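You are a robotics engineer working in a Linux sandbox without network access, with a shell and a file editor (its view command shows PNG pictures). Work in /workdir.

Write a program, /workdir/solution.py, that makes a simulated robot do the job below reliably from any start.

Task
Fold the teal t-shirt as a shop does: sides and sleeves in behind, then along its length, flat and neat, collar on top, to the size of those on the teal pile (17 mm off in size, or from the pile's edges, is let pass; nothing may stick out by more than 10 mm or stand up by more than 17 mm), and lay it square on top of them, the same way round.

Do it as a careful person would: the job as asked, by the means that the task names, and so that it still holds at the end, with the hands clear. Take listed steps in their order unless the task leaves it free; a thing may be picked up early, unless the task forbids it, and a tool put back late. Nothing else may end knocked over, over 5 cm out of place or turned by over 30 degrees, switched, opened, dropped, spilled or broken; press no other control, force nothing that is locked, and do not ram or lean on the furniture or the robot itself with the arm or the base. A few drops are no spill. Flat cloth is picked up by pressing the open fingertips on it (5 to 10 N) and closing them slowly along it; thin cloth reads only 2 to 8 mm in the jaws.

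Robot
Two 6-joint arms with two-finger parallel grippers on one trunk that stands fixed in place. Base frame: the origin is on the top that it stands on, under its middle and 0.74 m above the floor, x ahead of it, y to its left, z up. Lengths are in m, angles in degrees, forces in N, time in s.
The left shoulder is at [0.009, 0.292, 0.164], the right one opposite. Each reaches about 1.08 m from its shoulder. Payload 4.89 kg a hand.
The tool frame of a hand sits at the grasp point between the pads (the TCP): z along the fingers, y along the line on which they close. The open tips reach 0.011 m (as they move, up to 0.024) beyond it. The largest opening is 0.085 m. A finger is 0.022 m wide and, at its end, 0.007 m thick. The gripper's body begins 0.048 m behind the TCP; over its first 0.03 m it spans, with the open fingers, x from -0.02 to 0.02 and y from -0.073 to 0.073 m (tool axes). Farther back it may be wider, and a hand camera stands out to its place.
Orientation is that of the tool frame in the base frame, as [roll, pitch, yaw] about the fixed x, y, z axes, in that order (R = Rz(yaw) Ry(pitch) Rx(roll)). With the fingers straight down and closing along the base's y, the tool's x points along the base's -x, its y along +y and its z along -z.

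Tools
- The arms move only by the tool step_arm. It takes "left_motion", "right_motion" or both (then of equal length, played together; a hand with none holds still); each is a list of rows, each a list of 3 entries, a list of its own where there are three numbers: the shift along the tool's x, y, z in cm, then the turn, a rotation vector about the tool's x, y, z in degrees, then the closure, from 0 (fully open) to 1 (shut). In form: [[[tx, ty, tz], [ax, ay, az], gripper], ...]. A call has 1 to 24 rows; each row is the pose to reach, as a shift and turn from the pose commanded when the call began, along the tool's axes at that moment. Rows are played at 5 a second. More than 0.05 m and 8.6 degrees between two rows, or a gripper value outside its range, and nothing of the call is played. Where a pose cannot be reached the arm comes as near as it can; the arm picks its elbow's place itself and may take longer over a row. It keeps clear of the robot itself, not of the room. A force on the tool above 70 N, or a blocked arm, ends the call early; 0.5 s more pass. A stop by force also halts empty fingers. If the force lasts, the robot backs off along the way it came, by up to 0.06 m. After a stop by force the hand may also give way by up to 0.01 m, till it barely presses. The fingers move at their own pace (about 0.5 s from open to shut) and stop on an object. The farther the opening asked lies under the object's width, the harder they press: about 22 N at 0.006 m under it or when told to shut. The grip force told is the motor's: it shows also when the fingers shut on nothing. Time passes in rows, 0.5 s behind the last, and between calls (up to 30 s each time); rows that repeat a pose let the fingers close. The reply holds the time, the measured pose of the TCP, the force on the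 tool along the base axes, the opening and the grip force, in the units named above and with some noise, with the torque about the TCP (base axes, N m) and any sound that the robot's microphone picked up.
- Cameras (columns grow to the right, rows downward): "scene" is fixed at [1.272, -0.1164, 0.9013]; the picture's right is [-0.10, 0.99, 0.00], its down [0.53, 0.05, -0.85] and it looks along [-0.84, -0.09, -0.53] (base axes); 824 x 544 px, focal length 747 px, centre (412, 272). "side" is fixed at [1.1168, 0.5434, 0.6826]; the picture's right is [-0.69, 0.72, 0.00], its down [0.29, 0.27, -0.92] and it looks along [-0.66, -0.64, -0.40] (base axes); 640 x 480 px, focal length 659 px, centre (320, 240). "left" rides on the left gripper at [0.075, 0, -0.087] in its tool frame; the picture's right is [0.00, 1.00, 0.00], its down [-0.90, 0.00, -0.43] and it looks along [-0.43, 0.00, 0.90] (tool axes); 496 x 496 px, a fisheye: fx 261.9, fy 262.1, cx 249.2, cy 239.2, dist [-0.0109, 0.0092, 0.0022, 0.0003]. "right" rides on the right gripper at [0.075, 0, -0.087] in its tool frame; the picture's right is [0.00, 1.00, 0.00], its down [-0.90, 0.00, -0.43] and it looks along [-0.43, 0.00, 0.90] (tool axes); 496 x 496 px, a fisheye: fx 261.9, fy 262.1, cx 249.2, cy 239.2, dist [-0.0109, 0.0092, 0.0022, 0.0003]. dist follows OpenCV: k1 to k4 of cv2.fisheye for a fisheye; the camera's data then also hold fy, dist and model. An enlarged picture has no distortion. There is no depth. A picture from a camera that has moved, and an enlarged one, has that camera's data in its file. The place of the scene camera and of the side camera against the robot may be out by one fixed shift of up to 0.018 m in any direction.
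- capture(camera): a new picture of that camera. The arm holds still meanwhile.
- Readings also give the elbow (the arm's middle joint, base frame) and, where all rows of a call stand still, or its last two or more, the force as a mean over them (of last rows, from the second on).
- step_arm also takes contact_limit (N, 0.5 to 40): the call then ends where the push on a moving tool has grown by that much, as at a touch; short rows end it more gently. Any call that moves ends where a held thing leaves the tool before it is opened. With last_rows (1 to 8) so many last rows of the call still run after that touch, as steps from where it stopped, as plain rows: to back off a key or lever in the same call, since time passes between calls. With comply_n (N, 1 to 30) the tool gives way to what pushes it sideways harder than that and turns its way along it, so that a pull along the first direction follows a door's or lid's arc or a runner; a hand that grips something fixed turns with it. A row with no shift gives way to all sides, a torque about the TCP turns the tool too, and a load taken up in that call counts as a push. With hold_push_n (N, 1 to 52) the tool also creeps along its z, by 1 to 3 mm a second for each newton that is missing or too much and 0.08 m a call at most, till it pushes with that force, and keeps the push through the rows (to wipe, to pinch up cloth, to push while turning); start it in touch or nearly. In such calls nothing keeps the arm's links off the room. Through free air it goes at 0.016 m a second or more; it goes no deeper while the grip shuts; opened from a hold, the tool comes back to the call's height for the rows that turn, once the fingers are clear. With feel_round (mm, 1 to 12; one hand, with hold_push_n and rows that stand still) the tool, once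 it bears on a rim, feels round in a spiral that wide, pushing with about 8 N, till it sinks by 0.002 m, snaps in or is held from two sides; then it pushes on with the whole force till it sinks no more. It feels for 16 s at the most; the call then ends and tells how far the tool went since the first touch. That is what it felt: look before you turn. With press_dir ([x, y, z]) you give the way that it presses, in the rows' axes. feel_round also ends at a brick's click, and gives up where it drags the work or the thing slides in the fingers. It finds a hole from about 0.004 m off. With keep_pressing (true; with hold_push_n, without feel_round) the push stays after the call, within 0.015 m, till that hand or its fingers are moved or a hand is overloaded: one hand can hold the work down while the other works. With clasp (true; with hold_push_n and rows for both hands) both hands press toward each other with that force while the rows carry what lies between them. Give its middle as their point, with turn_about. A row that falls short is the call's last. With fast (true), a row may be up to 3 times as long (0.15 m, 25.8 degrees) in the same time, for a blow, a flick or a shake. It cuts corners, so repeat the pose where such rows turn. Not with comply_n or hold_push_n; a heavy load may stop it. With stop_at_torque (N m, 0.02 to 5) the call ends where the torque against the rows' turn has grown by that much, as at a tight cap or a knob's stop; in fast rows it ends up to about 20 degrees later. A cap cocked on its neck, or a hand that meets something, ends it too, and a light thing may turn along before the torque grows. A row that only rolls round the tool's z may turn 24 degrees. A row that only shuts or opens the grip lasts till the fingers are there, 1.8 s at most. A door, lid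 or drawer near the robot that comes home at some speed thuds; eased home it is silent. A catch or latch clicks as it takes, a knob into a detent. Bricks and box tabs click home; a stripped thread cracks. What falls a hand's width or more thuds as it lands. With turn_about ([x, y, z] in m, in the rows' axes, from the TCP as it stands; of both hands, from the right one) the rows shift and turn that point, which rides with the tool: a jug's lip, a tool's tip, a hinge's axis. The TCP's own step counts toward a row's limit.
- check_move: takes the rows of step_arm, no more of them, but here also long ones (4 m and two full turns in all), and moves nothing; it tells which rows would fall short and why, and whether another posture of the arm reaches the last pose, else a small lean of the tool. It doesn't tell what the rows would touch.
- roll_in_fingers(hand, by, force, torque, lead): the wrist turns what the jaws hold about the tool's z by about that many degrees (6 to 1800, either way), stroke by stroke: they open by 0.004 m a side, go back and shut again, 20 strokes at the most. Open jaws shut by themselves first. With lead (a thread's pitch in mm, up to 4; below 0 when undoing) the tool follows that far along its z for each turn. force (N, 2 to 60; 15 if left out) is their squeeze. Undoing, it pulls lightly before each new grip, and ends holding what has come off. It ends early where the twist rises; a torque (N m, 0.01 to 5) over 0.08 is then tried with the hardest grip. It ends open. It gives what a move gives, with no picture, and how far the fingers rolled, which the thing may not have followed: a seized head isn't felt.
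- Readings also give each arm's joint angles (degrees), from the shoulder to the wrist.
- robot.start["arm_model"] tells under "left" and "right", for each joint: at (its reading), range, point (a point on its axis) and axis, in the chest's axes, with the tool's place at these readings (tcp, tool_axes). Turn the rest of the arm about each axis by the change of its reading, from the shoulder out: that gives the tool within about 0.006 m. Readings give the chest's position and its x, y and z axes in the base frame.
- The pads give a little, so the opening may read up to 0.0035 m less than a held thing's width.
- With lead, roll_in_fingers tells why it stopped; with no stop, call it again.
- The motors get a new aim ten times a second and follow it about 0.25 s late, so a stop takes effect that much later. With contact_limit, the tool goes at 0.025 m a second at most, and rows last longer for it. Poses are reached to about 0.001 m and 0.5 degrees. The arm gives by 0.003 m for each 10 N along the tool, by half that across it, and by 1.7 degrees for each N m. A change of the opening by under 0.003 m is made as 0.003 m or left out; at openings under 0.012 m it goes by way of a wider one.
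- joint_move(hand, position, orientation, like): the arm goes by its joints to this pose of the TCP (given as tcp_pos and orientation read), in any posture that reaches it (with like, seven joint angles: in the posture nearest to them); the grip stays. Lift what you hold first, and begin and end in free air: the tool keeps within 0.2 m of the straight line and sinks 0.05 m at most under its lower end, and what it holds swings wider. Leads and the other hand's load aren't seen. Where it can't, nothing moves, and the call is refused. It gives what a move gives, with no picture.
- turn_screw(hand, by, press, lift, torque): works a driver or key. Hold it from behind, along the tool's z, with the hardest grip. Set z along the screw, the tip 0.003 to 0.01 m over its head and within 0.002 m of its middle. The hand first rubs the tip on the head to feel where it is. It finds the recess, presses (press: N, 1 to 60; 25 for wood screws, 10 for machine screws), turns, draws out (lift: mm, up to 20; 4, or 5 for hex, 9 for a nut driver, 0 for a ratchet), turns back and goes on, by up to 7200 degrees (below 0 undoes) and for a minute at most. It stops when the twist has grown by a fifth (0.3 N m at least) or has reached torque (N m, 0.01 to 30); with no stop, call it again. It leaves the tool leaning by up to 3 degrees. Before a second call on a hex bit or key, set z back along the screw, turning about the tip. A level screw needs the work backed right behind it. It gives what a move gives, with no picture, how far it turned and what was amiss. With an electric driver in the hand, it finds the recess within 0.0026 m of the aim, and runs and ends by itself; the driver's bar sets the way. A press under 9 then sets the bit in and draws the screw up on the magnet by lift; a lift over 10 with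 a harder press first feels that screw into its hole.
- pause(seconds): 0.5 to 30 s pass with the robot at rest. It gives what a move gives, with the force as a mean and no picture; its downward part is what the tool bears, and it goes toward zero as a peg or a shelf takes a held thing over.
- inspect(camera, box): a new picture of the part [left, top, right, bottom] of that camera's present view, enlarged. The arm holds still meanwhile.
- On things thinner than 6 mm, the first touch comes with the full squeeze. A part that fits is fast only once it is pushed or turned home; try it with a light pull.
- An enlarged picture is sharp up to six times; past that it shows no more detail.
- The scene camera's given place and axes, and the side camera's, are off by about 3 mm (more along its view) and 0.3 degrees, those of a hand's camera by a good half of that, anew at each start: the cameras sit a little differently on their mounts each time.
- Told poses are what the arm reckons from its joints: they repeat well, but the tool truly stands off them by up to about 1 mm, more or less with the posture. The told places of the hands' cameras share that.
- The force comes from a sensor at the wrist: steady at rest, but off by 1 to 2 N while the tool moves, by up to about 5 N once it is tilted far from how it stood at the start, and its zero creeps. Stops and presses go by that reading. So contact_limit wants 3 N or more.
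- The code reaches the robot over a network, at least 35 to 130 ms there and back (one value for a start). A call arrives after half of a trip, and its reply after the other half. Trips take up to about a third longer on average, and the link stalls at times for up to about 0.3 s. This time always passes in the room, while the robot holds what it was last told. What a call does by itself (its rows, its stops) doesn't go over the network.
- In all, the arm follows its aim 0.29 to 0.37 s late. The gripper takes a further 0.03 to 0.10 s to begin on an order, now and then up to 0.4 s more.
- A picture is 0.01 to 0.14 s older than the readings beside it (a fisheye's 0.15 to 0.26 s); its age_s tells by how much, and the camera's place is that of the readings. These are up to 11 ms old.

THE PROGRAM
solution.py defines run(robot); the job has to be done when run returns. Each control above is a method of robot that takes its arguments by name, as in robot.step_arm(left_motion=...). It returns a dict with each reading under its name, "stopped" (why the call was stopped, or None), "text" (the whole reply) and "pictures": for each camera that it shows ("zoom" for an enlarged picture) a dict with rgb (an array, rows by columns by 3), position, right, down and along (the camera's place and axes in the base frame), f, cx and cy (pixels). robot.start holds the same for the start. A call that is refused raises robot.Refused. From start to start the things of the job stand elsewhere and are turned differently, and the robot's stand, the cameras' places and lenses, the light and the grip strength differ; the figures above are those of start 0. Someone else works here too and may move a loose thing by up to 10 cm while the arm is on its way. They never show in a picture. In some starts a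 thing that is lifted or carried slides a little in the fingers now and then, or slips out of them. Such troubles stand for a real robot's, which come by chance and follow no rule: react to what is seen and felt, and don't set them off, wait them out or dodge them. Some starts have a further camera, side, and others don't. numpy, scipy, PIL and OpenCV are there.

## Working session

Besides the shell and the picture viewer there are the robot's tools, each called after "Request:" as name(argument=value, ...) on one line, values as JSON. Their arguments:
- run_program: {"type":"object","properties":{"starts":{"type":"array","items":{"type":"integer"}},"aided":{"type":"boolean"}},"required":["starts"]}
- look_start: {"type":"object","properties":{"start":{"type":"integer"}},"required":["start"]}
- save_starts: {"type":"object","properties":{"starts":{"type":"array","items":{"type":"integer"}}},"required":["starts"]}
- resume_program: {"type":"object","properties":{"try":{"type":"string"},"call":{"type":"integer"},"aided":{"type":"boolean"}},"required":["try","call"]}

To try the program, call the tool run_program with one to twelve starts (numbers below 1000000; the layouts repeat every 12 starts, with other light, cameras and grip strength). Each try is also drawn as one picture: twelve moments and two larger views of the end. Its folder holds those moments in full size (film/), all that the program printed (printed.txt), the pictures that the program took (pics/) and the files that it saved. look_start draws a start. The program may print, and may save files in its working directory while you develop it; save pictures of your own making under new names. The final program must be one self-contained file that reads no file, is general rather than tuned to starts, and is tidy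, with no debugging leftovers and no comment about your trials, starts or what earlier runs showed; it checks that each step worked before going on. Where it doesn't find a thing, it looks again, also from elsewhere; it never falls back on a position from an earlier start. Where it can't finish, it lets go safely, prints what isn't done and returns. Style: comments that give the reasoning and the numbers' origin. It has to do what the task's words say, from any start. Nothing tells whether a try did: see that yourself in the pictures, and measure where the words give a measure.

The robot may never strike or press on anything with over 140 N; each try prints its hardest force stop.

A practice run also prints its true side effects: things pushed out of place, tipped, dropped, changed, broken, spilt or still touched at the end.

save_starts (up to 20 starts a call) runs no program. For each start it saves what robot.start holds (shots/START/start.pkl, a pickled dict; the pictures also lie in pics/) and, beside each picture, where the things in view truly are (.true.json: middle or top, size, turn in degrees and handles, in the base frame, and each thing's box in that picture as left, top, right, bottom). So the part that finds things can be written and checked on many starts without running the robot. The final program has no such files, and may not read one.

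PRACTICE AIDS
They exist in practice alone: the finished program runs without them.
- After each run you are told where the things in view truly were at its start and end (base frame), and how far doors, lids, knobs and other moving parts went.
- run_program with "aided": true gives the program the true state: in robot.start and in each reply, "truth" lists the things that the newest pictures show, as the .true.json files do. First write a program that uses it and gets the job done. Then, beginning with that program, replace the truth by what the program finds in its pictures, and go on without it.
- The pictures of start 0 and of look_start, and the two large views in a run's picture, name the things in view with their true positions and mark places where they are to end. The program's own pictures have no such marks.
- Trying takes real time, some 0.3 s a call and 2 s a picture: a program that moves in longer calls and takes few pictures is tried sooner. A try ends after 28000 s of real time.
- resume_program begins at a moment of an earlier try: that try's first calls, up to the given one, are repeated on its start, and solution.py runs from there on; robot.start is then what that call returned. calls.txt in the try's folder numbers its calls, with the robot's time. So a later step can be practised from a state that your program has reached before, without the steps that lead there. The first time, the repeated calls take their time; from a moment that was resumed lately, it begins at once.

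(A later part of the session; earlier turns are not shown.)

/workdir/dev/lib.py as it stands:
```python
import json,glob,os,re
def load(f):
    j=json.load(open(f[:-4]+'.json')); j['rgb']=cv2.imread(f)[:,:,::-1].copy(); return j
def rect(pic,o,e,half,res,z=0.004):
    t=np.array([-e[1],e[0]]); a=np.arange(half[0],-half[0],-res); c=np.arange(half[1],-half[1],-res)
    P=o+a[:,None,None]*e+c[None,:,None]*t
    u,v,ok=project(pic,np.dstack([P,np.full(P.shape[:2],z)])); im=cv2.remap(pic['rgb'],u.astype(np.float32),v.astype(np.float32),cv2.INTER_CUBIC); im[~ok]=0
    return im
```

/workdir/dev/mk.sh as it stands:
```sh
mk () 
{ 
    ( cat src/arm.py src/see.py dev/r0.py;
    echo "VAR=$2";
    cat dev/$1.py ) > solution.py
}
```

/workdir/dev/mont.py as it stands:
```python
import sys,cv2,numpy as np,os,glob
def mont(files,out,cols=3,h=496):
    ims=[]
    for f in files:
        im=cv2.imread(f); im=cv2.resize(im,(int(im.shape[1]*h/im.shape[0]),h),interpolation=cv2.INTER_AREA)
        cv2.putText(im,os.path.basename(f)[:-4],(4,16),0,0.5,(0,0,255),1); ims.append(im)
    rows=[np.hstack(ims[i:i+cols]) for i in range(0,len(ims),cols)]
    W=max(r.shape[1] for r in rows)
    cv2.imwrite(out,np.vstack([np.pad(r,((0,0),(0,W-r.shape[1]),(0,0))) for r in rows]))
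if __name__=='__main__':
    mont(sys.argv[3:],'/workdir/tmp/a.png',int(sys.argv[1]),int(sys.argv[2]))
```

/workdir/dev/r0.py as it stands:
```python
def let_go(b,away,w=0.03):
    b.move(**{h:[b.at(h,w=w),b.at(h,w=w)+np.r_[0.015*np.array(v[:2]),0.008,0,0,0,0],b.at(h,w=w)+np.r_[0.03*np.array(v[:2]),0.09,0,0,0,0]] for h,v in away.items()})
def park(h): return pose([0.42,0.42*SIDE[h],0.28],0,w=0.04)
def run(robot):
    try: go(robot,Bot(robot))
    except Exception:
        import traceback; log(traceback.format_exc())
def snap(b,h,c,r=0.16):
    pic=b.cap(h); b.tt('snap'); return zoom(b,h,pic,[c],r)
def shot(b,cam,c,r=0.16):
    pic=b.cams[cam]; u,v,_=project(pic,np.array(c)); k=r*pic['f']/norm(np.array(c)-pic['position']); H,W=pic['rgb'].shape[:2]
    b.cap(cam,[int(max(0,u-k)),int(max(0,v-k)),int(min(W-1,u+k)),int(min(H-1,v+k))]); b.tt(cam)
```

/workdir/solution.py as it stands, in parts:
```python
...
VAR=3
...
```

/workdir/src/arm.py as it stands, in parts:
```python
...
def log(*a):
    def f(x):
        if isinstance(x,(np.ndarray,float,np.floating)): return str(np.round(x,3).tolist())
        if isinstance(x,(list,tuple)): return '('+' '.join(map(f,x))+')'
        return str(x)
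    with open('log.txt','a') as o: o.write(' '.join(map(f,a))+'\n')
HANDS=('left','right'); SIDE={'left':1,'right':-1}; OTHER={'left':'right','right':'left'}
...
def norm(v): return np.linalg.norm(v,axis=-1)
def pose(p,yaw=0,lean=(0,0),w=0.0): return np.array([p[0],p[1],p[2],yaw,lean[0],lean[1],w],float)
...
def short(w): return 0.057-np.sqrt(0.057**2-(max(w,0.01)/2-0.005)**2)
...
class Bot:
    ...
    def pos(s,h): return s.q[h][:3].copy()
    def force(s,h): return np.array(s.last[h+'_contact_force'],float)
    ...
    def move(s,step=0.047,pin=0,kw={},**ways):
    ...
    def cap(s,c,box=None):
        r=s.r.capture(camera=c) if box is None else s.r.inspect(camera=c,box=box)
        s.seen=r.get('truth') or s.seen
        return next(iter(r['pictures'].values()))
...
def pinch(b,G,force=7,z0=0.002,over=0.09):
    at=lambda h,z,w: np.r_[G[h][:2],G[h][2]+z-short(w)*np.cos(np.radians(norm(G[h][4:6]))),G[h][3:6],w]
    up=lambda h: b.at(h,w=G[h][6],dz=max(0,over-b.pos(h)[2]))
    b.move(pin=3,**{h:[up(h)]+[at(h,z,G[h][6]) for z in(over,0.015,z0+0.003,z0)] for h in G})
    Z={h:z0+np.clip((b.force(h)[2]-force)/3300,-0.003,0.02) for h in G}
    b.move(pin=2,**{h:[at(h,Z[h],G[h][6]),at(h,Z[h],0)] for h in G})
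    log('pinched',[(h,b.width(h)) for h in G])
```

View /workdir/tmp/a.png

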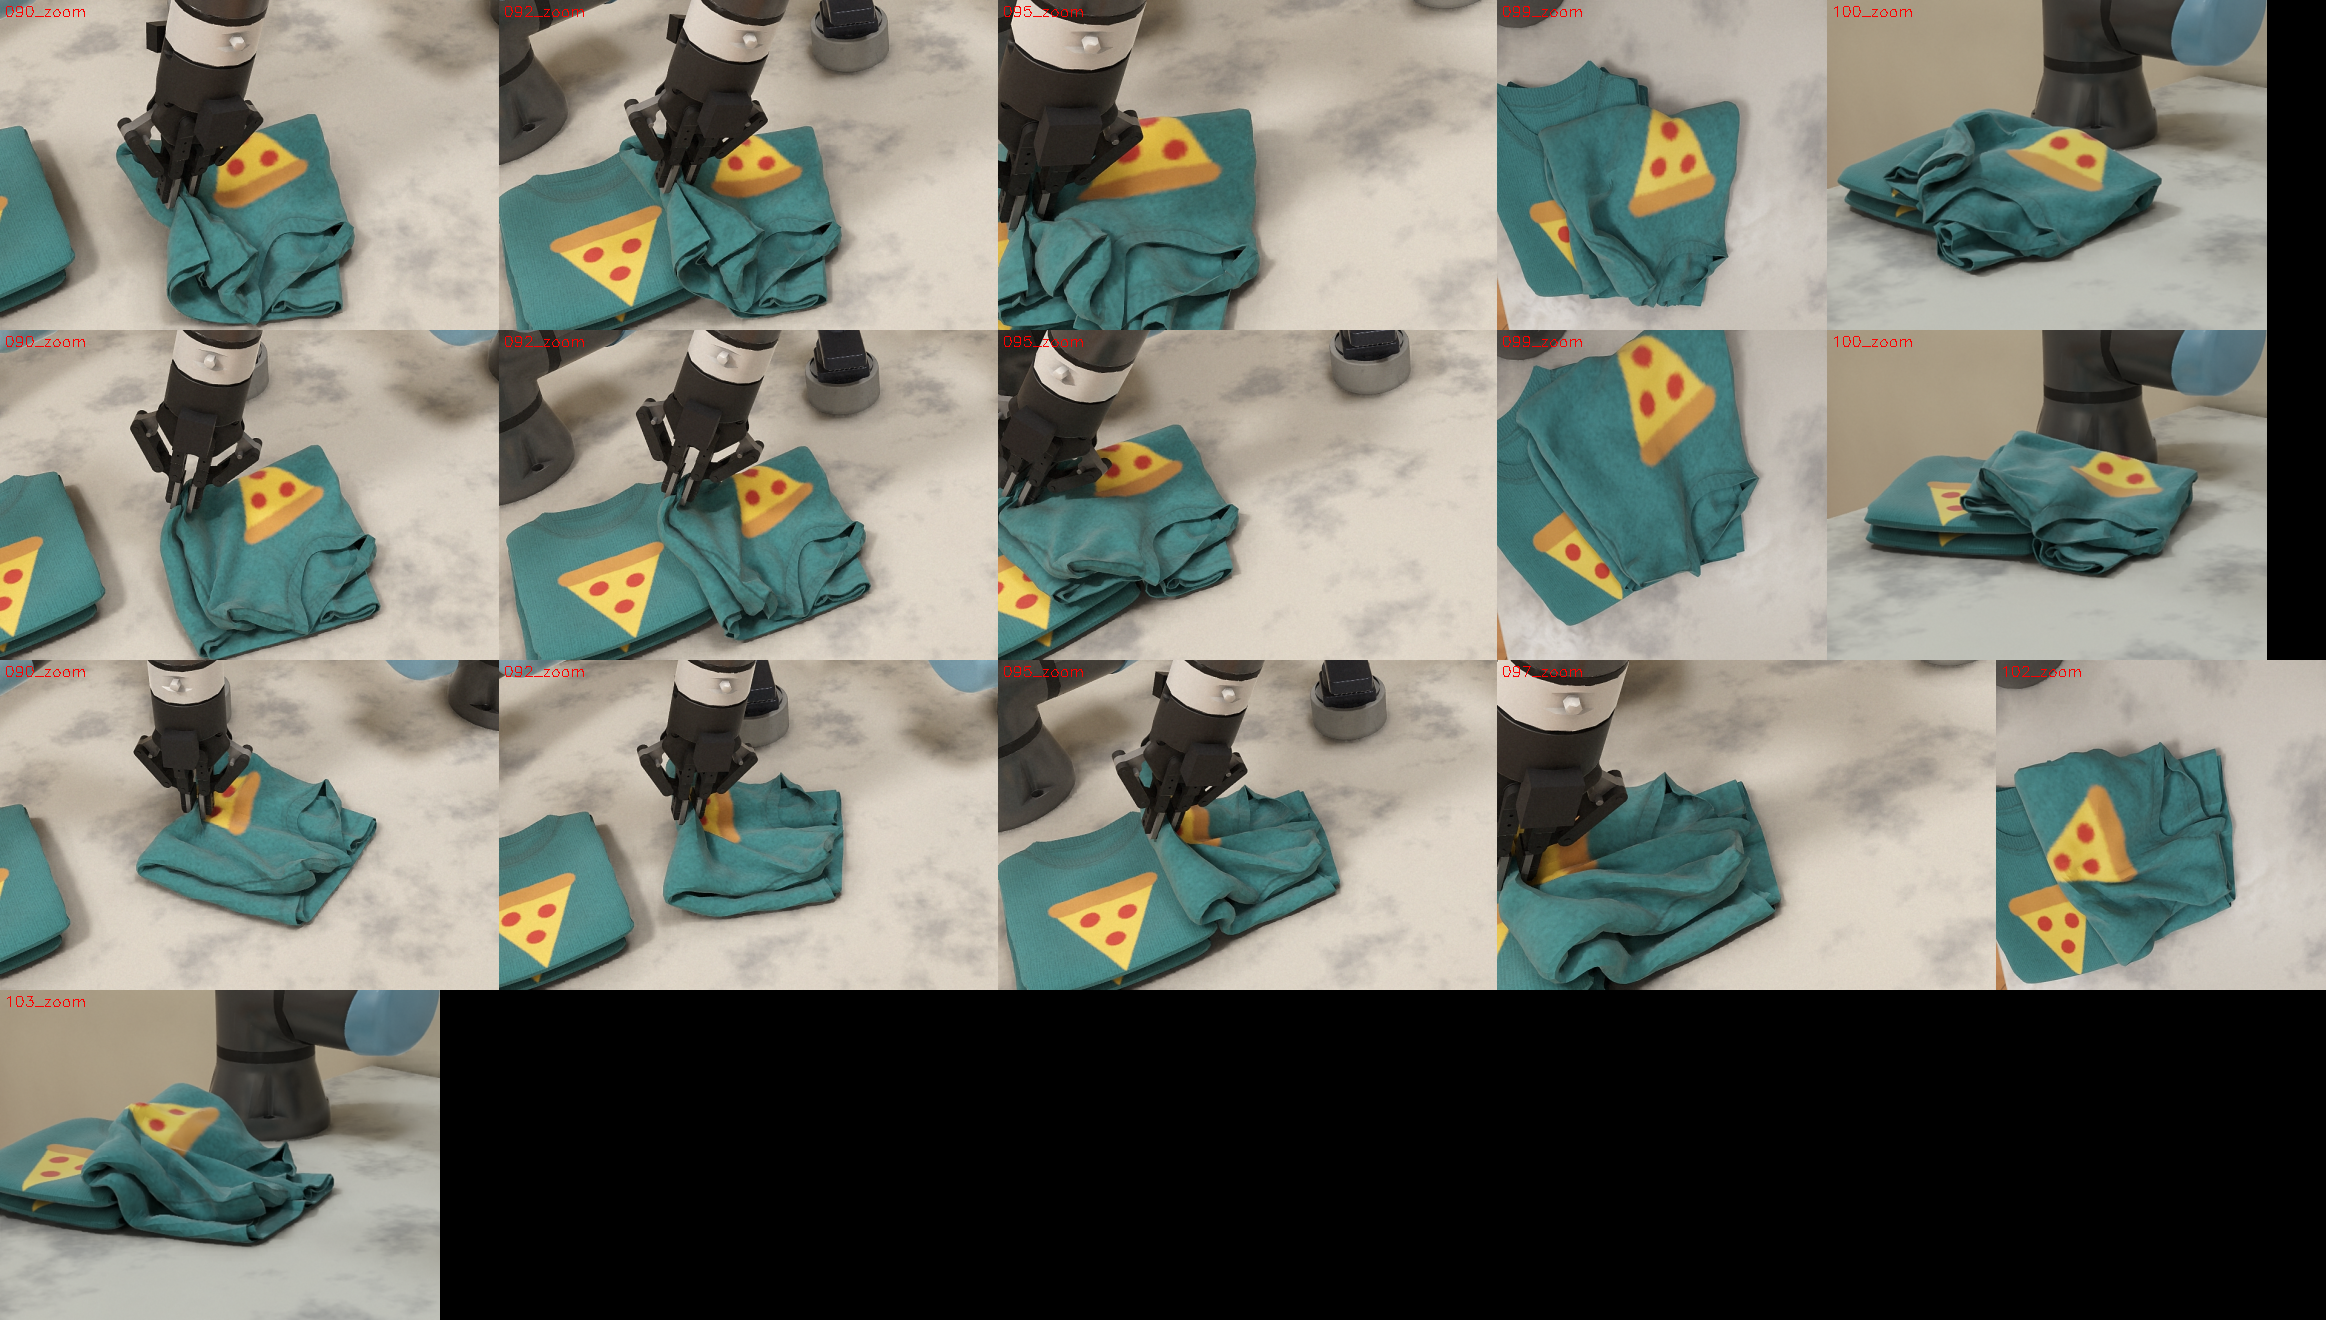

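```bash
cd /workdir; cat >> dev/r0.py <<'E'
def yaw_of(v): return np.degrees(np.arctan2(v[1],v[0]))
def dirv(a): return np.array([np.cos(np.radians(a)),np.sin(np.radians(a))])
def press(b,G,z,force=4,over=0.1):
    """set the fingertips down until they bear `force`"""
    at=lambda h,z: np.r_[G[h][:2],G[h][2]+z-short(G[h][6]),G[h][3:7]]
    b.move(pin=2,**{h:[b.at(h,w=G[h][6],dz=max(0,over-b.pos(h)[2])),at(h,over),at(h,z+0.008)] for h in G})
    f0={h:b.force(h)[2] for h in G}; Z={h:z+0.008 for h in G}
    for i in range(8):
        f={h:b.force(h)[2]-f0[h] for h in G}
        if all(f[h]>0.7*force for h in G): break
        for h in G:
            if f[h]<=0.7*force: Z[h]-=0.004 if f[h]<0.8 else 0.0015
        b.move(pin=1,**{h:at(h,Z[h]) for h in G})
    log('pressed',Z,f)
E
cat > dev/r3.py <<'E'
def go(robot,b):
    b.cams={c:robot_pic for c,robot_pic in((c,b.cap(c)) for c in('scene','side'))}
    c0=np.array([0.37,0.10]); H='left'
    press(b,{H:pose([*c0,0],60,w=0.085)},0.012,4)
    b.move(left=b.at(H,yaw=-30)); shot(b,'scene',(*c0,0.02),0.2)
    b.move(left=b.at(H,yaw=-120)); b.move(left=[b.at(H,dz=0.1),pose([0.42,0.1,0.3],0,w=0.04)]); snap(b,H,c0)
    b.move(left=park(H)); H='right'; c=np.array([0.284,-0.27])
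    press(b,{H:pose([*c,0],17,w=0.085)},0.042,4)
    b.move(step=0.03,right=b.at(H,c+[0.08,-0.2],yaw=0)); b.move(right=[b.at(H,dz=0.1),pose([0.44,-0.47,0.3],0,w=0.04)]); snap(b,H,c+[0.08,-0.2]); log(b.seen)
    q=lambda y,z: pose([0.364,y,z],90,(0,25),0.085)
    b.move(right=[q(-0.6,0.2),q(-0.6,0.0)]); b.move(step=0.03,right=q(-0.37,0.0)); shot(b,'scene',(0.36,-0.3,0.03),0.2)
    b.move(right=[q(-0.4,0.01),q(-0.4,0.2),pose([0.44,-0.27,0.3],0,w=0.04)]); snap(b,H,c+[0.08,0]); log(b.seen)
E
. dev/mk.sh; mk r3 1
```

```text
(no output)
```

Request:
resume_program(try="009_start10", call=65, aided=true)

```text
start 10: the program ran to its end; ended at 147 s after 29 calls; force stops 0; side effects: shirt pile was pushed out of place; picture: runs/014_start10/film.png
truly, at the start (base frame, m): teal t-shirt middle [0.296, -0.044, 0.032], its own corners (two of the hem, then the upper outer ends) [[0.382, -0.032, 0.002], [0.304, -0.047, 0.002], [0.251, 0.057, 0.001], [0.35, -0.12, 0.001]], the middle of its top edge [0.207, -0.012, 0.002], 21% lying open; folded teal t-shirt middle [0.284, -0.27, 0.031], turned 107.0 degrees; folded teal t-shirt middle [0.275, -0.282, 0.01], turned 104.0 degrees
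truly, at the end (base frame, m): teal t-shirt middle [0.382, 0.102, 0.014], its own corners (two of the hem, then the upper outer ends) [[0.278, 0.055, 0.007], [0.293, 0.118, 0.008], [0.337, 0.095, 0.007], [0.443, 0.116, 0.01]], the middle of its top edge [0.296, 0.039, 0.025], 29% lying open; folded teal t-shirt middle [0.364, -0.277, 0.031], turned 89.0 degrees; folded teal t-shirt middle [0.353, -0.274, 0.01], turned 87.0 degrees
```

```bash
cd /workdir; cut -c1-170 runs/014_start10/log.txt | grep -v TRUTH; grep -o "'centre': [^]]*], 'size'[^]]*], 'yaw': [0-9.]*" runs/014_start10/log.txt; python3 dev/mont.py 5 330 runs/014_start10/pics/*zoom.png
```

```text
  step 11 plan 0.01 real 3.5 clock 110.0 None err 0.001 (l [0.37, 0.1, 0.006, 60.0, 0.0, 0.0] [-0.1, 0.0, 0.0] 0.085)
  step 1 plan 0.00 real 4.2 clock 110.8 None err 0.001 (l [0.37, 0.1, 0.002, 60.0, 0.0, 0.0] [-0.5, -0.2, 0.2] 0.085)
  step 1 plan 0.00 real 4.5 clock 111.7 None err 0.001 (l [0.37, 0.1, -0.002, 60.0, 0.0, 0.0] [-0.4, 0.0, 1.0] 0.085)
  step 1 plan 0.01 real 4.3 clock 112.5 None err 0.001 (l [0.37, 0.1, -0.004, 60.0, 0.0, 0.0] [-0.3, 0.2, 1.3] 0.085)
  step 1 plan 0.00 real 5.3 clock 113.4 None err 0.001 (l [0.37, 0.1, -0.005, 60.0, 0.0, 0.0] [0.0, 0.0, 1.9] 0.085)
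  step 1 plan 0.00 real 4.8 clock 114.3 None err 0.002 (l [0.37, 0.1, -0.007, 60.0, 0.0, 0.0] [-0.2, 0.3, 3.6] 0.085)
pressed {'left': 0.0075000000000000015} {'left': np.float64(3.6)}
  step 11 plan 0.01 real 18.5 clock 117.1 None err 0.001 (l [0.37, 0.1, -0.007, -30.0, 0.0, 0.0] [0.1, -0.1, 2.7] 0.085)
  step 11 plan 0.01 real 17.6 clock 120.1 None err 0.001 (l [0.37, 0.1, -0.007, -120.0, 0.0, 0.0] [-0.1, 0.4, 3.0] 0.085)
  step 18 plan 0.01 real 7.1 clock 124.4 None err 0.001 (l [0.42, 0.1, 0.3, 0.0, 0.0, 0.0] [-0.3, 0.0, -0.7] 0.04)
  step 7 plan 0.00 real 1.0 clock 126.6 None err 0.001 (l [0.42, 0.42, 0.28, 0.0, 0.0, 0.0] [0.1, -0.3, -0.1] 0.04)
  step 9 plan 0.01 real 1.5 clock 129.1 None err 0.001 (r [0.284, -0.27, 0.036, 17.0, 0.0, 0.0] [-0.2, -0.1, 0.6] 0.085)
  step 1 plan 0.01 real 0.4 clock 129.9 None err 0.001 (r [0.284, -0.27, 0.032, 17.0, 0.0, 0.0] [-0.3, 0.3, 0.8] 0.085)
  step 1 plan 0.00 real 0.6 clock 130.8 None err 0.001 (r [0.284, -0.27, 0.028, 17.0, 0.0, 0.0] [-0.4, 0.4, 0.8] 0.085)
  step 1 plan 0.00 real 0.9 clock 131.7 None err 0.001 (r [0.284, -0.27, 0.024, 17.0, 0.0, 0.0] [-1.5, 0.2, 3.5] 0.085)
pressed {'right': 0.03799999999999999} {'right': np.float64(2.9)}
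  step 8 plan 0.00 real 2.9 clock 133.9 None err 0.002 (r [0.364, -0.47, 0.024, 0.0, 0.0, 0.0] [-1.5, 0.7, 3.4] 0.085)
  step 8 plan 0.01 real 2.1 clock 136.2 None err 0.001 (r [0.44, -0.47, 0.3, 0.0, 0.0, 0.0] [-0.1, -0.2, 0.7] 0.04)
({'name': 'teal t-shirt', 'centre': [0.382, 0.102, 0.014], 'corners': [[0.5, 0.039, 0.032], [0.422, 0.228, 0.01], [0.257, 0.167, 0.008], [0.29, -0.004, 0.002]], 'top_z': 
  step 17 plan 0.01 real 1.8 clock 140.4 None err 0.002 (r [0.364, -0.6, 0.0, 90.0, 0.0, 25.0] [0.1, 0.3, 1.2] 0.085)
  step 8 plan 0.00 real 1.5 clock 142.7 None err 0.001 (r [0.364, -0.37, 0.0, 90.0, 0.0, 25.0] [-0.2, -0.4, 1.9] 0.085)
  step 18 plan 0.01 real 1.9 clock 147.0 None err 0.002 (r [0.44, -0.27, 0.3, 0.0, 0.0, 0.0] [-0.2, -0.3, -0.1] 0.04)
({'name': 'teal t-shirt', 'centre': [0.382, 0.102, 0.014], 'corners': [[0.5, 0.039, 0.032], [0.422, 0.228, 0.01], [0.257, 0.167, 0.008], [0.29, -0.004, 0.002]], 'top_z': 
'centre': [0.361, -0.439, 0.031], 'size': [0.189, 0.229, 0.021], 'yaw': 91.0
'centre': [0.35, -0.44, 0.01], 'size': [0.189, 0.229, 0.021], 'yaw': 88.0
'centre': [0.364, -0.277, 0.031], 'size': [0.189, 0.229, 0.021], 'yaw': 89.0
'centre': [0.353, -0.274, 0.01], 'size': [0.189, 0.229, 0.021], 'yaw': 87.0
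```

View /workdir/tmp/a.png

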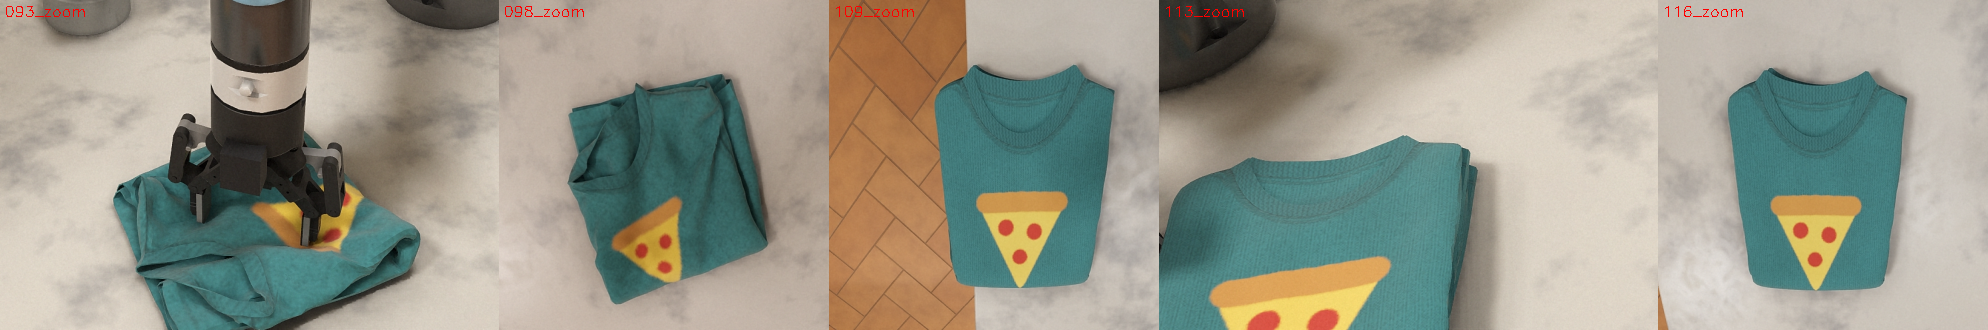

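```bash
cd /workdir; cat > dev/r4.py <<'E'
def go(robot,b):
    b.cams={'side':b.cap('side')}
    close,w,bite,height,l0,l1,rel=[None,('t',0.025,0.018,0.03,0,0,'slide'),('t',0.025,0.018,None,0,35,'slide'),('s',0.035,0.015,0.035,30,40,'back'),('t',0.04,0.028,0.03,0,40,'slide')][VAR]
    t=np.array([0,1.]); e=np.array([-1.,0])
    spots={'left':(np.array([0.447,-0.045]),0.018),'right':(np.array([0.181,-0.143]),0.005)}
    G={}; M={}
    for h,(p,line) in spots.items():
        M[h]=p+bite*t
        if close=='t': G[h]=pose([*(M[h]-w/2*t),0],0,(0,0),w)
        else: G[h]=pose([*(M[h]+(0.005*e if h=='left' else 0)),0.011*np.sin(np.radians(l0))],-90 if h=='left' else 90,(0,l0),w)
    b.move(left=pose([0.45,0,0.2],G['left'][3],w=w),right=pose([0.25,-0.2,0.2],G['right'][3],w=w))
    pinch(b,G,over=0.06); shot(b,'side',(0.28,0.0,0.02),0.22)
    ways={}
    for h,(p,line) in spots.items():
        q=b.q[h]; r=line-M[h][1]; out=[]
        for k in range(1,9):
            a=np.pi*k/8; v=q.copy()
            if height is None: v[1]=line-r*np.cos(a); v[2]=0.002+0.008*k/8+0.9*r*np.sin(a)
            else: u=k/8; v[1]=q[1]+(line+r-q[1])*u; v[2]=0.002+0.008*u+height*min(1,u*8,(1-u)*4)
            v[5]=l0+(-l1-l0)*k/8; out.append(v)
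        ways[h]=out
    b.move(step=0.03,**{h:v[:5] for h,v in ways.items()}); shot(b,'side',(0.28,0.04,0.02),0.22)
    b.move(step=0.03,**{h:v[5:] for h,v in ways.items()}); shot(b,'side',(0.28,0.04,0.02),0.22)
    d=lambda y,z: np.r_[0,y,z,0,0,0,0]
    b.move(step=0.02,**{h:[b.at(h,w=0.02),b.at(h,w=0.02)+d(0.03,0.0 if rel=='slide' else 0.01),b.at(h,w=0.02)+d(0.05,0.06)] for h in HANDS})
    b.move(left=pose([0.45,0.4,0.25],0,w=0.04),right=pose([0.3,-0.2,0.25],0,w=0.04)); shot(b,'side',(0.28,0.04,0.02),0.22)
    b.move(right=pose([0.34,0.05,0.33],0,w=0.04)); snap(b,'right',(0.26,0.06),0.21)
E
. dev/mk.sh; mk r4 1
```

```text
(no output)
```

Request:
resume_program(try="009_start10", call=30, aided=true)

```text
start 10: the program ran to its end; ended at 69 s after 15 calls; force stops 0; side effects: none; picture: runs/015_start10/film.png
truly, at the start (base frame, m): teal t-shirt middle [0.296, -0.044, 0.032], its own corners (two of the hem, then the upper outer ends) [[0.382, -0.032, 0.002], [0.304, -0.047, 0.002], [0.251, 0.057, 0.001], [0.35, -0.12, 0.001]], the middle of its top edge [0.207, -0.012, 0.002], 21% lying open; folded teal t-shirt middle [0.284, -0.27, 0.031], turned 107.0 degrees; folded teal t-shirt middle [0.275, -0.282, 0.01], turned 104.0 degrees
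truly, at the end (base frame, m): teal t-shirt middle [0.246, 0.126, 0.006], its own corners (two of the hem, then the upper outer ends) [[0.458, 0.268, 0.012], [0.457, 0.069, 0.011], [0.172, 0.15, 0.008], [0.179, 0.241, 0.014]], the middle of its top edge [0.056, 0.081, 0.002], 68% lying open
```

```bash
cd /workdir; . dev/mk.sh; mk r4 2
```

```text
(no output)
```

Request:
resume_program(try="009_start10", call=30, aided=true)

```text
start 10: the program ran to its end; ended at 68 s after 15 calls; force stops 0; side effects: none; picture: runs/016_start10/film.png
truly, at the start (base frame, m): teal t-shirt middle [0.296, -0.044, 0.032], its own corners (two of the hem, then the upper outer ends) [[0.382, -0.032, 0.002], [0.304, -0.047, 0.002], [0.251, 0.057, 0.001], [0.35, -0.12, 0.001]], the middle of its top edge [0.207, -0.012, 0.002], 21% lying open; folded teal t-shirt middle [0.284, -0.27, 0.031], turned 107.0 degrees; folded teal t-shirt middle [0.275, -0.282, 0.01], turned 104.0 degrees
truly, at the end (base frame, m): teal t-shirt middle [0.245, 0.141, 0.006], its own corners (two of the hem, then the upper outer ends) [[0.456, 0.286, 0.012], [0.461, 0.088, 0.013], [0.171, 0.16, 0.013], [0.176, 0.252, 0.014]], the middle of its top edge [0.056, 0.09, 0.002], 67% lying open
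```

```bash
cd /workdir; . dev/mk.sh; mk r4 3
```

```text
(no output)
```

Request:
resume_program(try="009_start10", call=30, aided=true)

```text
start 10: the program ran to its end; ended at 69 s after 15 calls; force stops 0; side effects: none; picture: runs/017_start10/film.png
truly, at the start (base frame, m): teal t-shirt middle [0.296, -0.044, 0.032], its own corners (two of the hem, then the upper outer ends) [[0.382, -0.032, 0.002], [0.304, -0.047, 0.002], [0.251, 0.057, 0.001], [0.35, -0.12, 0.001]], the middle of its top edge [0.207, -0.012, 0.002], 21% lying open; folded teal t-shirt middle [0.284, -0.27, 0.031], turned 107.0 degrees; folded teal t-shirt middle [0.275, -0.282, 0.01], turned 104.0 degrees
truly, at the end (base frame, m): teal t-shirt middle [0.246, 0.107, 0.005], its own corners (two of the hem, then the upper outer ends) [[0.453, 0.28, 0.012], [0.413, 0.068, 0.016], [0.171, -0.13, 0.008], [0.177, 0.249, 0.014]], the middle of its top edge [0.062, 0.082, 0.002], 84% lying open
```

```bash
cd /workdir; grep -h -E "STRAIN|Error|Blocked|pinched|TEXT" runs/01[567]_start10/log.txt | cut -c1-200; python3 dev/mont.py 5 360 runs/01[567]_start10/pics/*zoom.png
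```

```text
pinched ((left 0.002) (right 0.002))
pinched ((left 0.002) (right 0.002))
TEXT (right hand out of reach, approached as far as the arm can: row 3 (row 3: the arm would meet the other arm; short by 0.013 m and 2.0 degrees))
TEXT (right hand out of reach, approached as far as the arm can: row 9 (row 9: the arm would meet the robot's body; short by 0.008 m and 3.0 degrees))
TEXT (right hand out of reach, approached as far as the arm can: row 2 (row 2: the arm would meet the robot's body; short by 0.009 m and 6.0 degrees))
pinched ((left 0.035) (right 0.035))
TEXT ()
TEXT (right hand out of reach, approached as far as the arm can: row 3 (row 3: the arm would meet the other arm; short by 0.019 m and 4.0 degrees))
```

View /workdir/tmp/a.png

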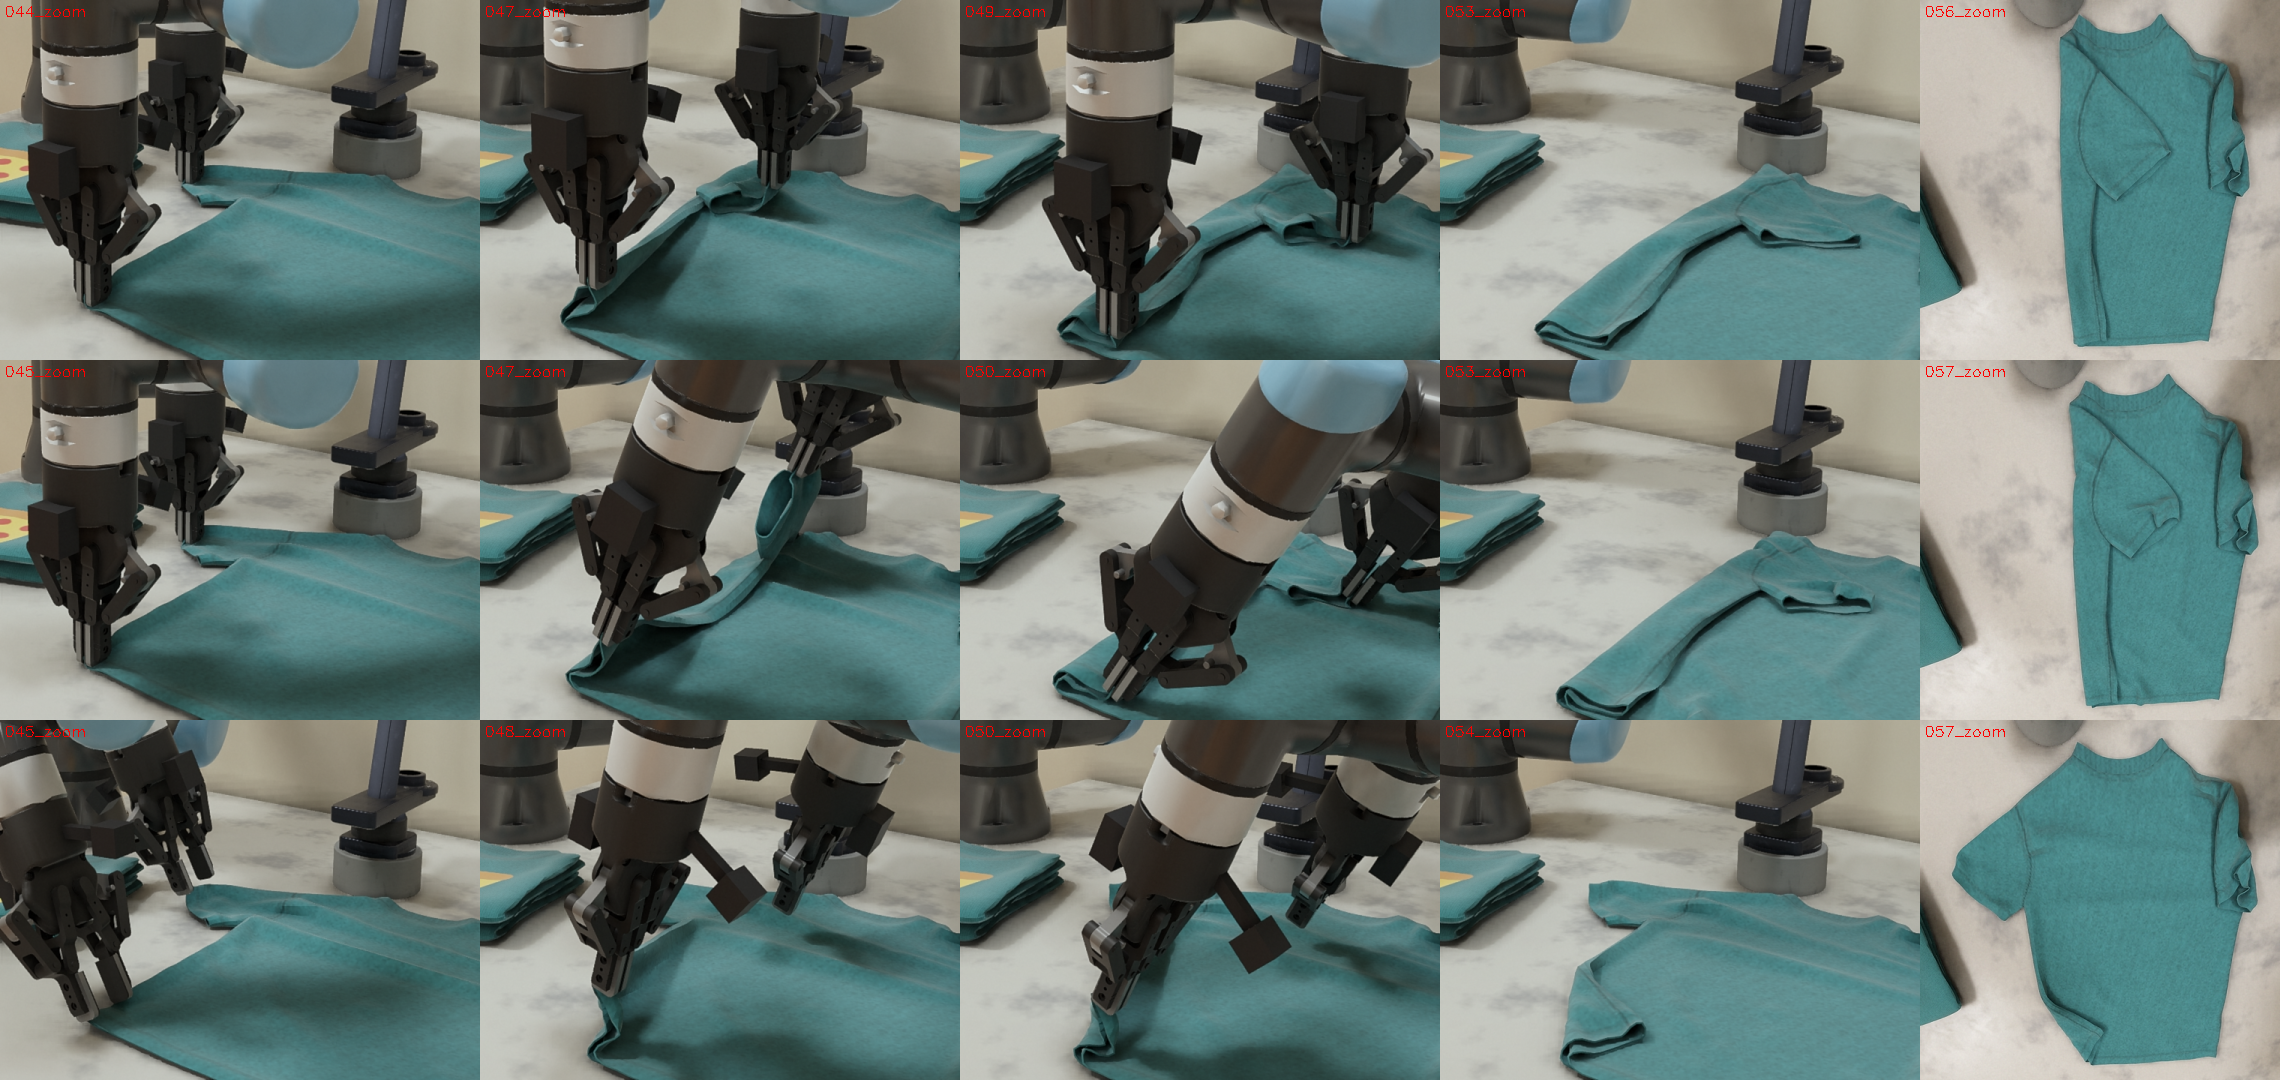

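```bash
cd /workdir; python3 - <<'E'
import re,glob,numpy as np
D=[]
for f in glob.glob('runs/00[89]*/log.txt'):
    for l in open(f):
        if l.startswith('TRUTH'):
            n=re.findall(r'-?\d+\.\d+',l)
            if len(n)==17: D.append((f,l.split('(')[0],np.array(n[:15],float).reshape(5,3),float(n[16])))
names='H0 H1 S2 S3 N'.split()
for i in range(5):
  for j in range(i+1,5):
    d=np.array([np.linalg.norm(k[2][i]-k[2][j]) for k in D]); o=np.argsort(-d)[:7]
    print(names[i],names[j],[(round(float(d[k]),3),D[k][1][6:].strip()) for k in o])
E
python3 - <<'E'
import sys; sys.path.insert(0,'/workdir/dev')
import numpy as np,cv2,glob
exec(open('/workdir/src/see.py').read()); exec(open('/workdir/dev/lib.py').read())
a=rect(load('/workdir/runs/017_start10/pics/057_zoom.png'),np.array([0.26,0.06]),np.array([1.,0]),(0.23,0.23),0.0005)
b=rect(load('/workdir/runs/014_start10/pics/116_zoom.png'),np.array([0.364,-0.277]),np.array([np.cos(np.radians(179)),np.sin(np.radians(179))]),(0.23,0.125),0.0005,0.042)
cv2.imwrite('/workdir/tmp/a.png',np.hstack([a[::-1,::-1],b])[:,:,::-1])
E
```

```text
H0 H1 [(0.324, 'hung [[[0.338, 0.274, 0.477], [0.341, -0.05, 0.485], [0.397, 0.003, 0.154], [0.294, 0.23, 0.139]], [0.322, 0.082, 0.075], 0.491, 0.13]'), (0.313, 'flat'), (0.312, 'flat'), (0.31, 'diag'), (0.308, 'hung [[[0.342, 0.267, 0.184], [0.347, 0.276, 0.492], [0.384, 0.318, 0.141], [0.303, 0.159, 0.005]], [0.347, 0.376, 0.041], 0.492, 0.14]'), (0.307, 'flat'), (0.307, 'hung [[[0.349, -0.074, 0.498], [0.399, -0.071, 0.195], [0.252, -0.005, 0.002], [0.373, -0.101, 0.139]], [0.403, -0.053, 0.034], 0.498, 0.15]')]
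H0 S2 [(0.51, 'hung [[[0.349, -0.074, 0.498], [0.399, -0.071, 0.195], [0.252, -0.005, 0.002], [0.373, -0.101, 0.139]], [0.403, -0.053, 0.034], 0.498, 0.15]'), (0.503, 'flat'), (0.497, 'hung'), (0.496, 'flat'), (0.496, 'diag hung'), (0.494, 'diag hung'), (0.494, 'hung')]
H0 S3 [(0.361, 'hung [[[0.349, -0.074, 0.498], [0.399, -0.071, 0.195], [0.252, -0.005, 0.002], [0.373, -0.101, 0.139]], [0.403, -0.053, 0.034], 0.498, 0.15]'), (0.348, 'line [[[0.387, 0.211, 0.001], [0.369, 0.355, 0.019], [0.343, 0.077, 0.007], [0.237, -0.103, 0.002]], [0.414, -0.065, 0.002], 0.035, 0.5]'), (0.344, 'hung [[[0.338, 0.274, 0.477], [0.341, -0.05, 0.485], [0.397, 0.003, 0.154], [0.294, 0.23, 0.139]], [0.322, 0.082, 0.075], 0.491, 0.13]'), (0.335, 'side [[[0.237, 0.211, 0.014], [0.459, 0.333, 0.01], [0.339, 0.079, 0.006], [0.28, -0.121, 0.002]], [0.461, -0.068, 0.003], 0.03, 0.58]'), (0.322, 'side [[[0.277, 0.136, 0.029], [0.459, 0.351, 0.01], [0.288, 0.146, 0.006], [0.472, -0.119, 0.001]], [0.374, 0.0, 0.001], 0.046, 0.42]'), (0.306, 'side [[[0.23, 0.096, 0.002], [0.362, -0.041, 0.012], [0.283, -0.114, 0.001], [0.461, 0.296, 0.001]], [0.312, 0.114, 0.004], 0.041, 0.45]'), (0.304, 'line [[[0.369, 0.347, 0.016], [0.304, 0.144, 0.005], [0.356, -0.121, 0.007], [0.316, 0.048, 0.024]], [0.369, -0.007, 0.002], 0.05, 0.39]')]
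H0 N [(0.468, 'hung [[[0.349, -0.074, 0.498], [0.399, -0.071, 0.195], [0.252, -0.005, 0.002], [0.373, -0.101, 0.139]], [0.403, -0.053, 0.034], 0.498, 0.15]'), (0.455, 'side [[[0.461, -0.138, 0.037], [0.287, 0.008, 0.002], [0.271, 0.307, 0.001], [0.325, 0.126, 0.001]], [0.451, 0.316, 0.002], 0.038, 0.58]'), (0.446, 'hung [[[0.338, 0.274, 0.477], [0.341, -0.05, 0.485], [0.397, 0.003, 0.154], [0.294, 0.23, 0.139]], [0.322, 0.082, 0.075], 0.491, 0.13]'), (0.44, 'line [[[0.371, -0.132, 0.04], [0.384, 0.132, 0.03], [0.295, 0.192, 0.001], [0.394, 0.097, 0.001]], [0.401, 0.305, 0.002], 0.05, 0.41]'), (0.432, 'flat'), (0.431, 'flat'), (0.422, 'fold')]
H1 S2 [(0.358, 'hung'), (0.355, 'hung [[[0.342, 0.267, 0.184], [0.347, 0.276, 0.492], [0.384, 0.318, 0.141], [0.303, 0.159, 0.005]], [0.347, 0.376, 0.041], 0.492, 0.14]'), (0.349, 'side [[[0.459, 0.342, 0.009], [0.256, 0.145, 0.007], [0.462, -0.136, 0.015], [0.318, 0.098, 0.013]], [0.309, -0.029, 0.002], 0.035, 0.44]'), (0.344, 'hung [[[0.277, 0.271, 0.228], [0.342, 0.289, 0.487], [0.411, 0.307, 0.15], [0.442, 0.256, 0.018]], [0.285, 0.367, 0.067], 0.493, 0.14]'), (0.341, 'diag hung'), (0.34, 'hung [[[0.338, 0.274, 0.477], [0.341, -0.05, 0.485], [0.397, 0.003, 0.154], [0.294, 0.23, 0.139]], [0.322, 0.082, 0.075], 0.491, 0.13]'), (0.335, 'diag hung')]
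H1 S3 [(0.503, 'hung [[[0.342, 0.267, 0.184], [0.347, 0.276, 0.492], [0.384, 0.318, 0.141], [0.303, 0.159, 0.005]], [0.347, 0.376, 0.041], 0.492, 0.14]'), (0.493, 'hung [[[0.402, 0.306, 0.194], [0.341, 0.304, 0.48], [0.304, 0.239, 0.156], [0.257, 0.214, 0.003]], [0.4, 0.279, 0.048], 0.487, 0.14]'), (0.488, 'side [[[0.237, 0.211, 0.014], [0.459, 0.333, 0.01], [0.339, 0.079, 0.006], [0.28, -0.121, 0.002]], [0.461, -0.068, 0.003], 0.03, 0.58]'), (0.481, 'hung [[[0.277, 0.271, 0.228], [0.342, 0.289, 0.487], [0.411, 0.307, 0.15], [0.442, 0.256, 0.018]], [0.285, 0.367, 0.067], 0.493, 0.14]'), (0.477, 'line [[[0.387, 0.211, 0.001], [0.369, 0.355, 0.019], [0.343, 0.077, 0.007], [0.237, -0.103, 0.002]], [0.414, -0.065, 0.002], 0.035, 0.5]'), (0.47, 'side [[[0.277, 0.136, 0.029], [0.459, 0.351, 0.01], [0.288, 0.146, 0.006], [0.472, -0.119, 0.001]], [0.374, 0.0, 0.001], 0.046, 0.42]'), (0.463, 'side [[[0.317, 0.143, 0.009], [0.459, 0.338, 0.029], [0.335, 0.15, 0.001], [0.461, -0.124, 0.001]], [0.316, -0.02, 0.002], 0.036, 0.49]')]
H1 N [(0.462, 'hung [[[0.342, 0.267, 0.184], [0.347, 0.276, 0.492], [0.384, 0.318, 0.141], [0.303, 0.159, 0.005]], [0.347, 0.376, 0.041], 0.492, 0.14]'), (0.437, 'hung [[[0.402, 0.306, 0.194], [0.341, 0.304, 0.48], [0.304, 0.239, 0.156], [0.257, 0.214, 0.003]], [0.4, 0.279, 0.048], 0.487, 0.14]'), (0.431, 'hung [[[0.338, 0.274, 0.477], [0.341, -0.05, 0.485], [0.397, 0.003, 0.154], [0.294, 0.23, 0.139]], [0.322, 0.082, 0.075], 0.491, 0.13]'), (0.431, 'hung [[[0.277, 0.271, 0.228], [0.342, 0.289, 0.487], [0.411, 0.307, 0.15], [0.442, 0.256, 0.018]], [0.285, 0.367, 0.067], 0.493, 0.14]'), (0.429, 'fold'), (0.423, 'line [[[0.387, 0.211, 0.001], [0.369, 0.355, 0.019], [0.343, 0.077, 0.007], [0.237, -0.103, 0.002]], [0.414, -0.065, 0.002], 0.035, 0.5]'), (0.423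, 'fold')]
S2 S3 [(0.459, 'hung'), (0.447, 'side [[[0.23, 0.096, 0.002], [0.362, -0.041, 0.012], [0.283, -0.114, 0.001], [0.461, 0.296, 0.001]], [0.312, 0.114, 0.004], 0.041, 0.45]'), (0.425, 'hung'), (0.424, 'hung'), (0.424, 'hung'), (0.424, 'hung'), (0.421, 'flat')]
S2 N [(0.256, 'hung'), (0.255, 'hung'), (0.254, 'diag'), (0.254, 'diag'), (0.253, 'hung'), (0.252, 'diag'), (0.252, 'diag hung')]
S3 N [(0.243, 'side [[[0.465, -0.106, 0.007], [0.348, 0.035, 0.005], [0.45, 0.293, 0.032], [0.362, -0.016, 0.001]], [0.305, 0.22, 0.002], 0.042, 0.47]'), (0.241, 'end [[[0.261, 0.274, 0.006], [0.519, 0.281, 0.015], [0.331, 0.325, 0.009], [0.437, 0.185, 0.009]], [0.368, 0.416, 0.014], 0.051, 0.32]'), (0.235, 'side [[[0.23, 0.096, 0.002], [0.362, -0.041, 0.012], [0.283, -0.114, 0.001], [0.461, 0.296, 0.001]], [0.312, 0.114, 0.004], 0.041, 0.45]'), (0.232, 'hung'), (0.228, 'side [[[0.461, -0.138, 0.037], [0.287, 0.008, 0.002], [0.271, 0.307, 0.001], [0.325, 0.126, 0.001]], [0.451, 0.316, 0.002], 0.038, 0.58]'), (0.224, 'hung [[[0.342, 0.267, 0.184], [0.347, 0.276, 0.492], [0.384, 0.318, 0.141], [0.303, 0.159, 0.005]], [0.347, 0.376, 0.041], 0.492, 0.14]'), (0.219, 'line [[[0.401, 0.17, 0.038], [0.339, -0.027, 0.052], [0.338, -0.002, 0.041], [0.399, 0.233, 0.001]], [0.346, 0.021, 0.002], 0.059, 0.3]')]
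```

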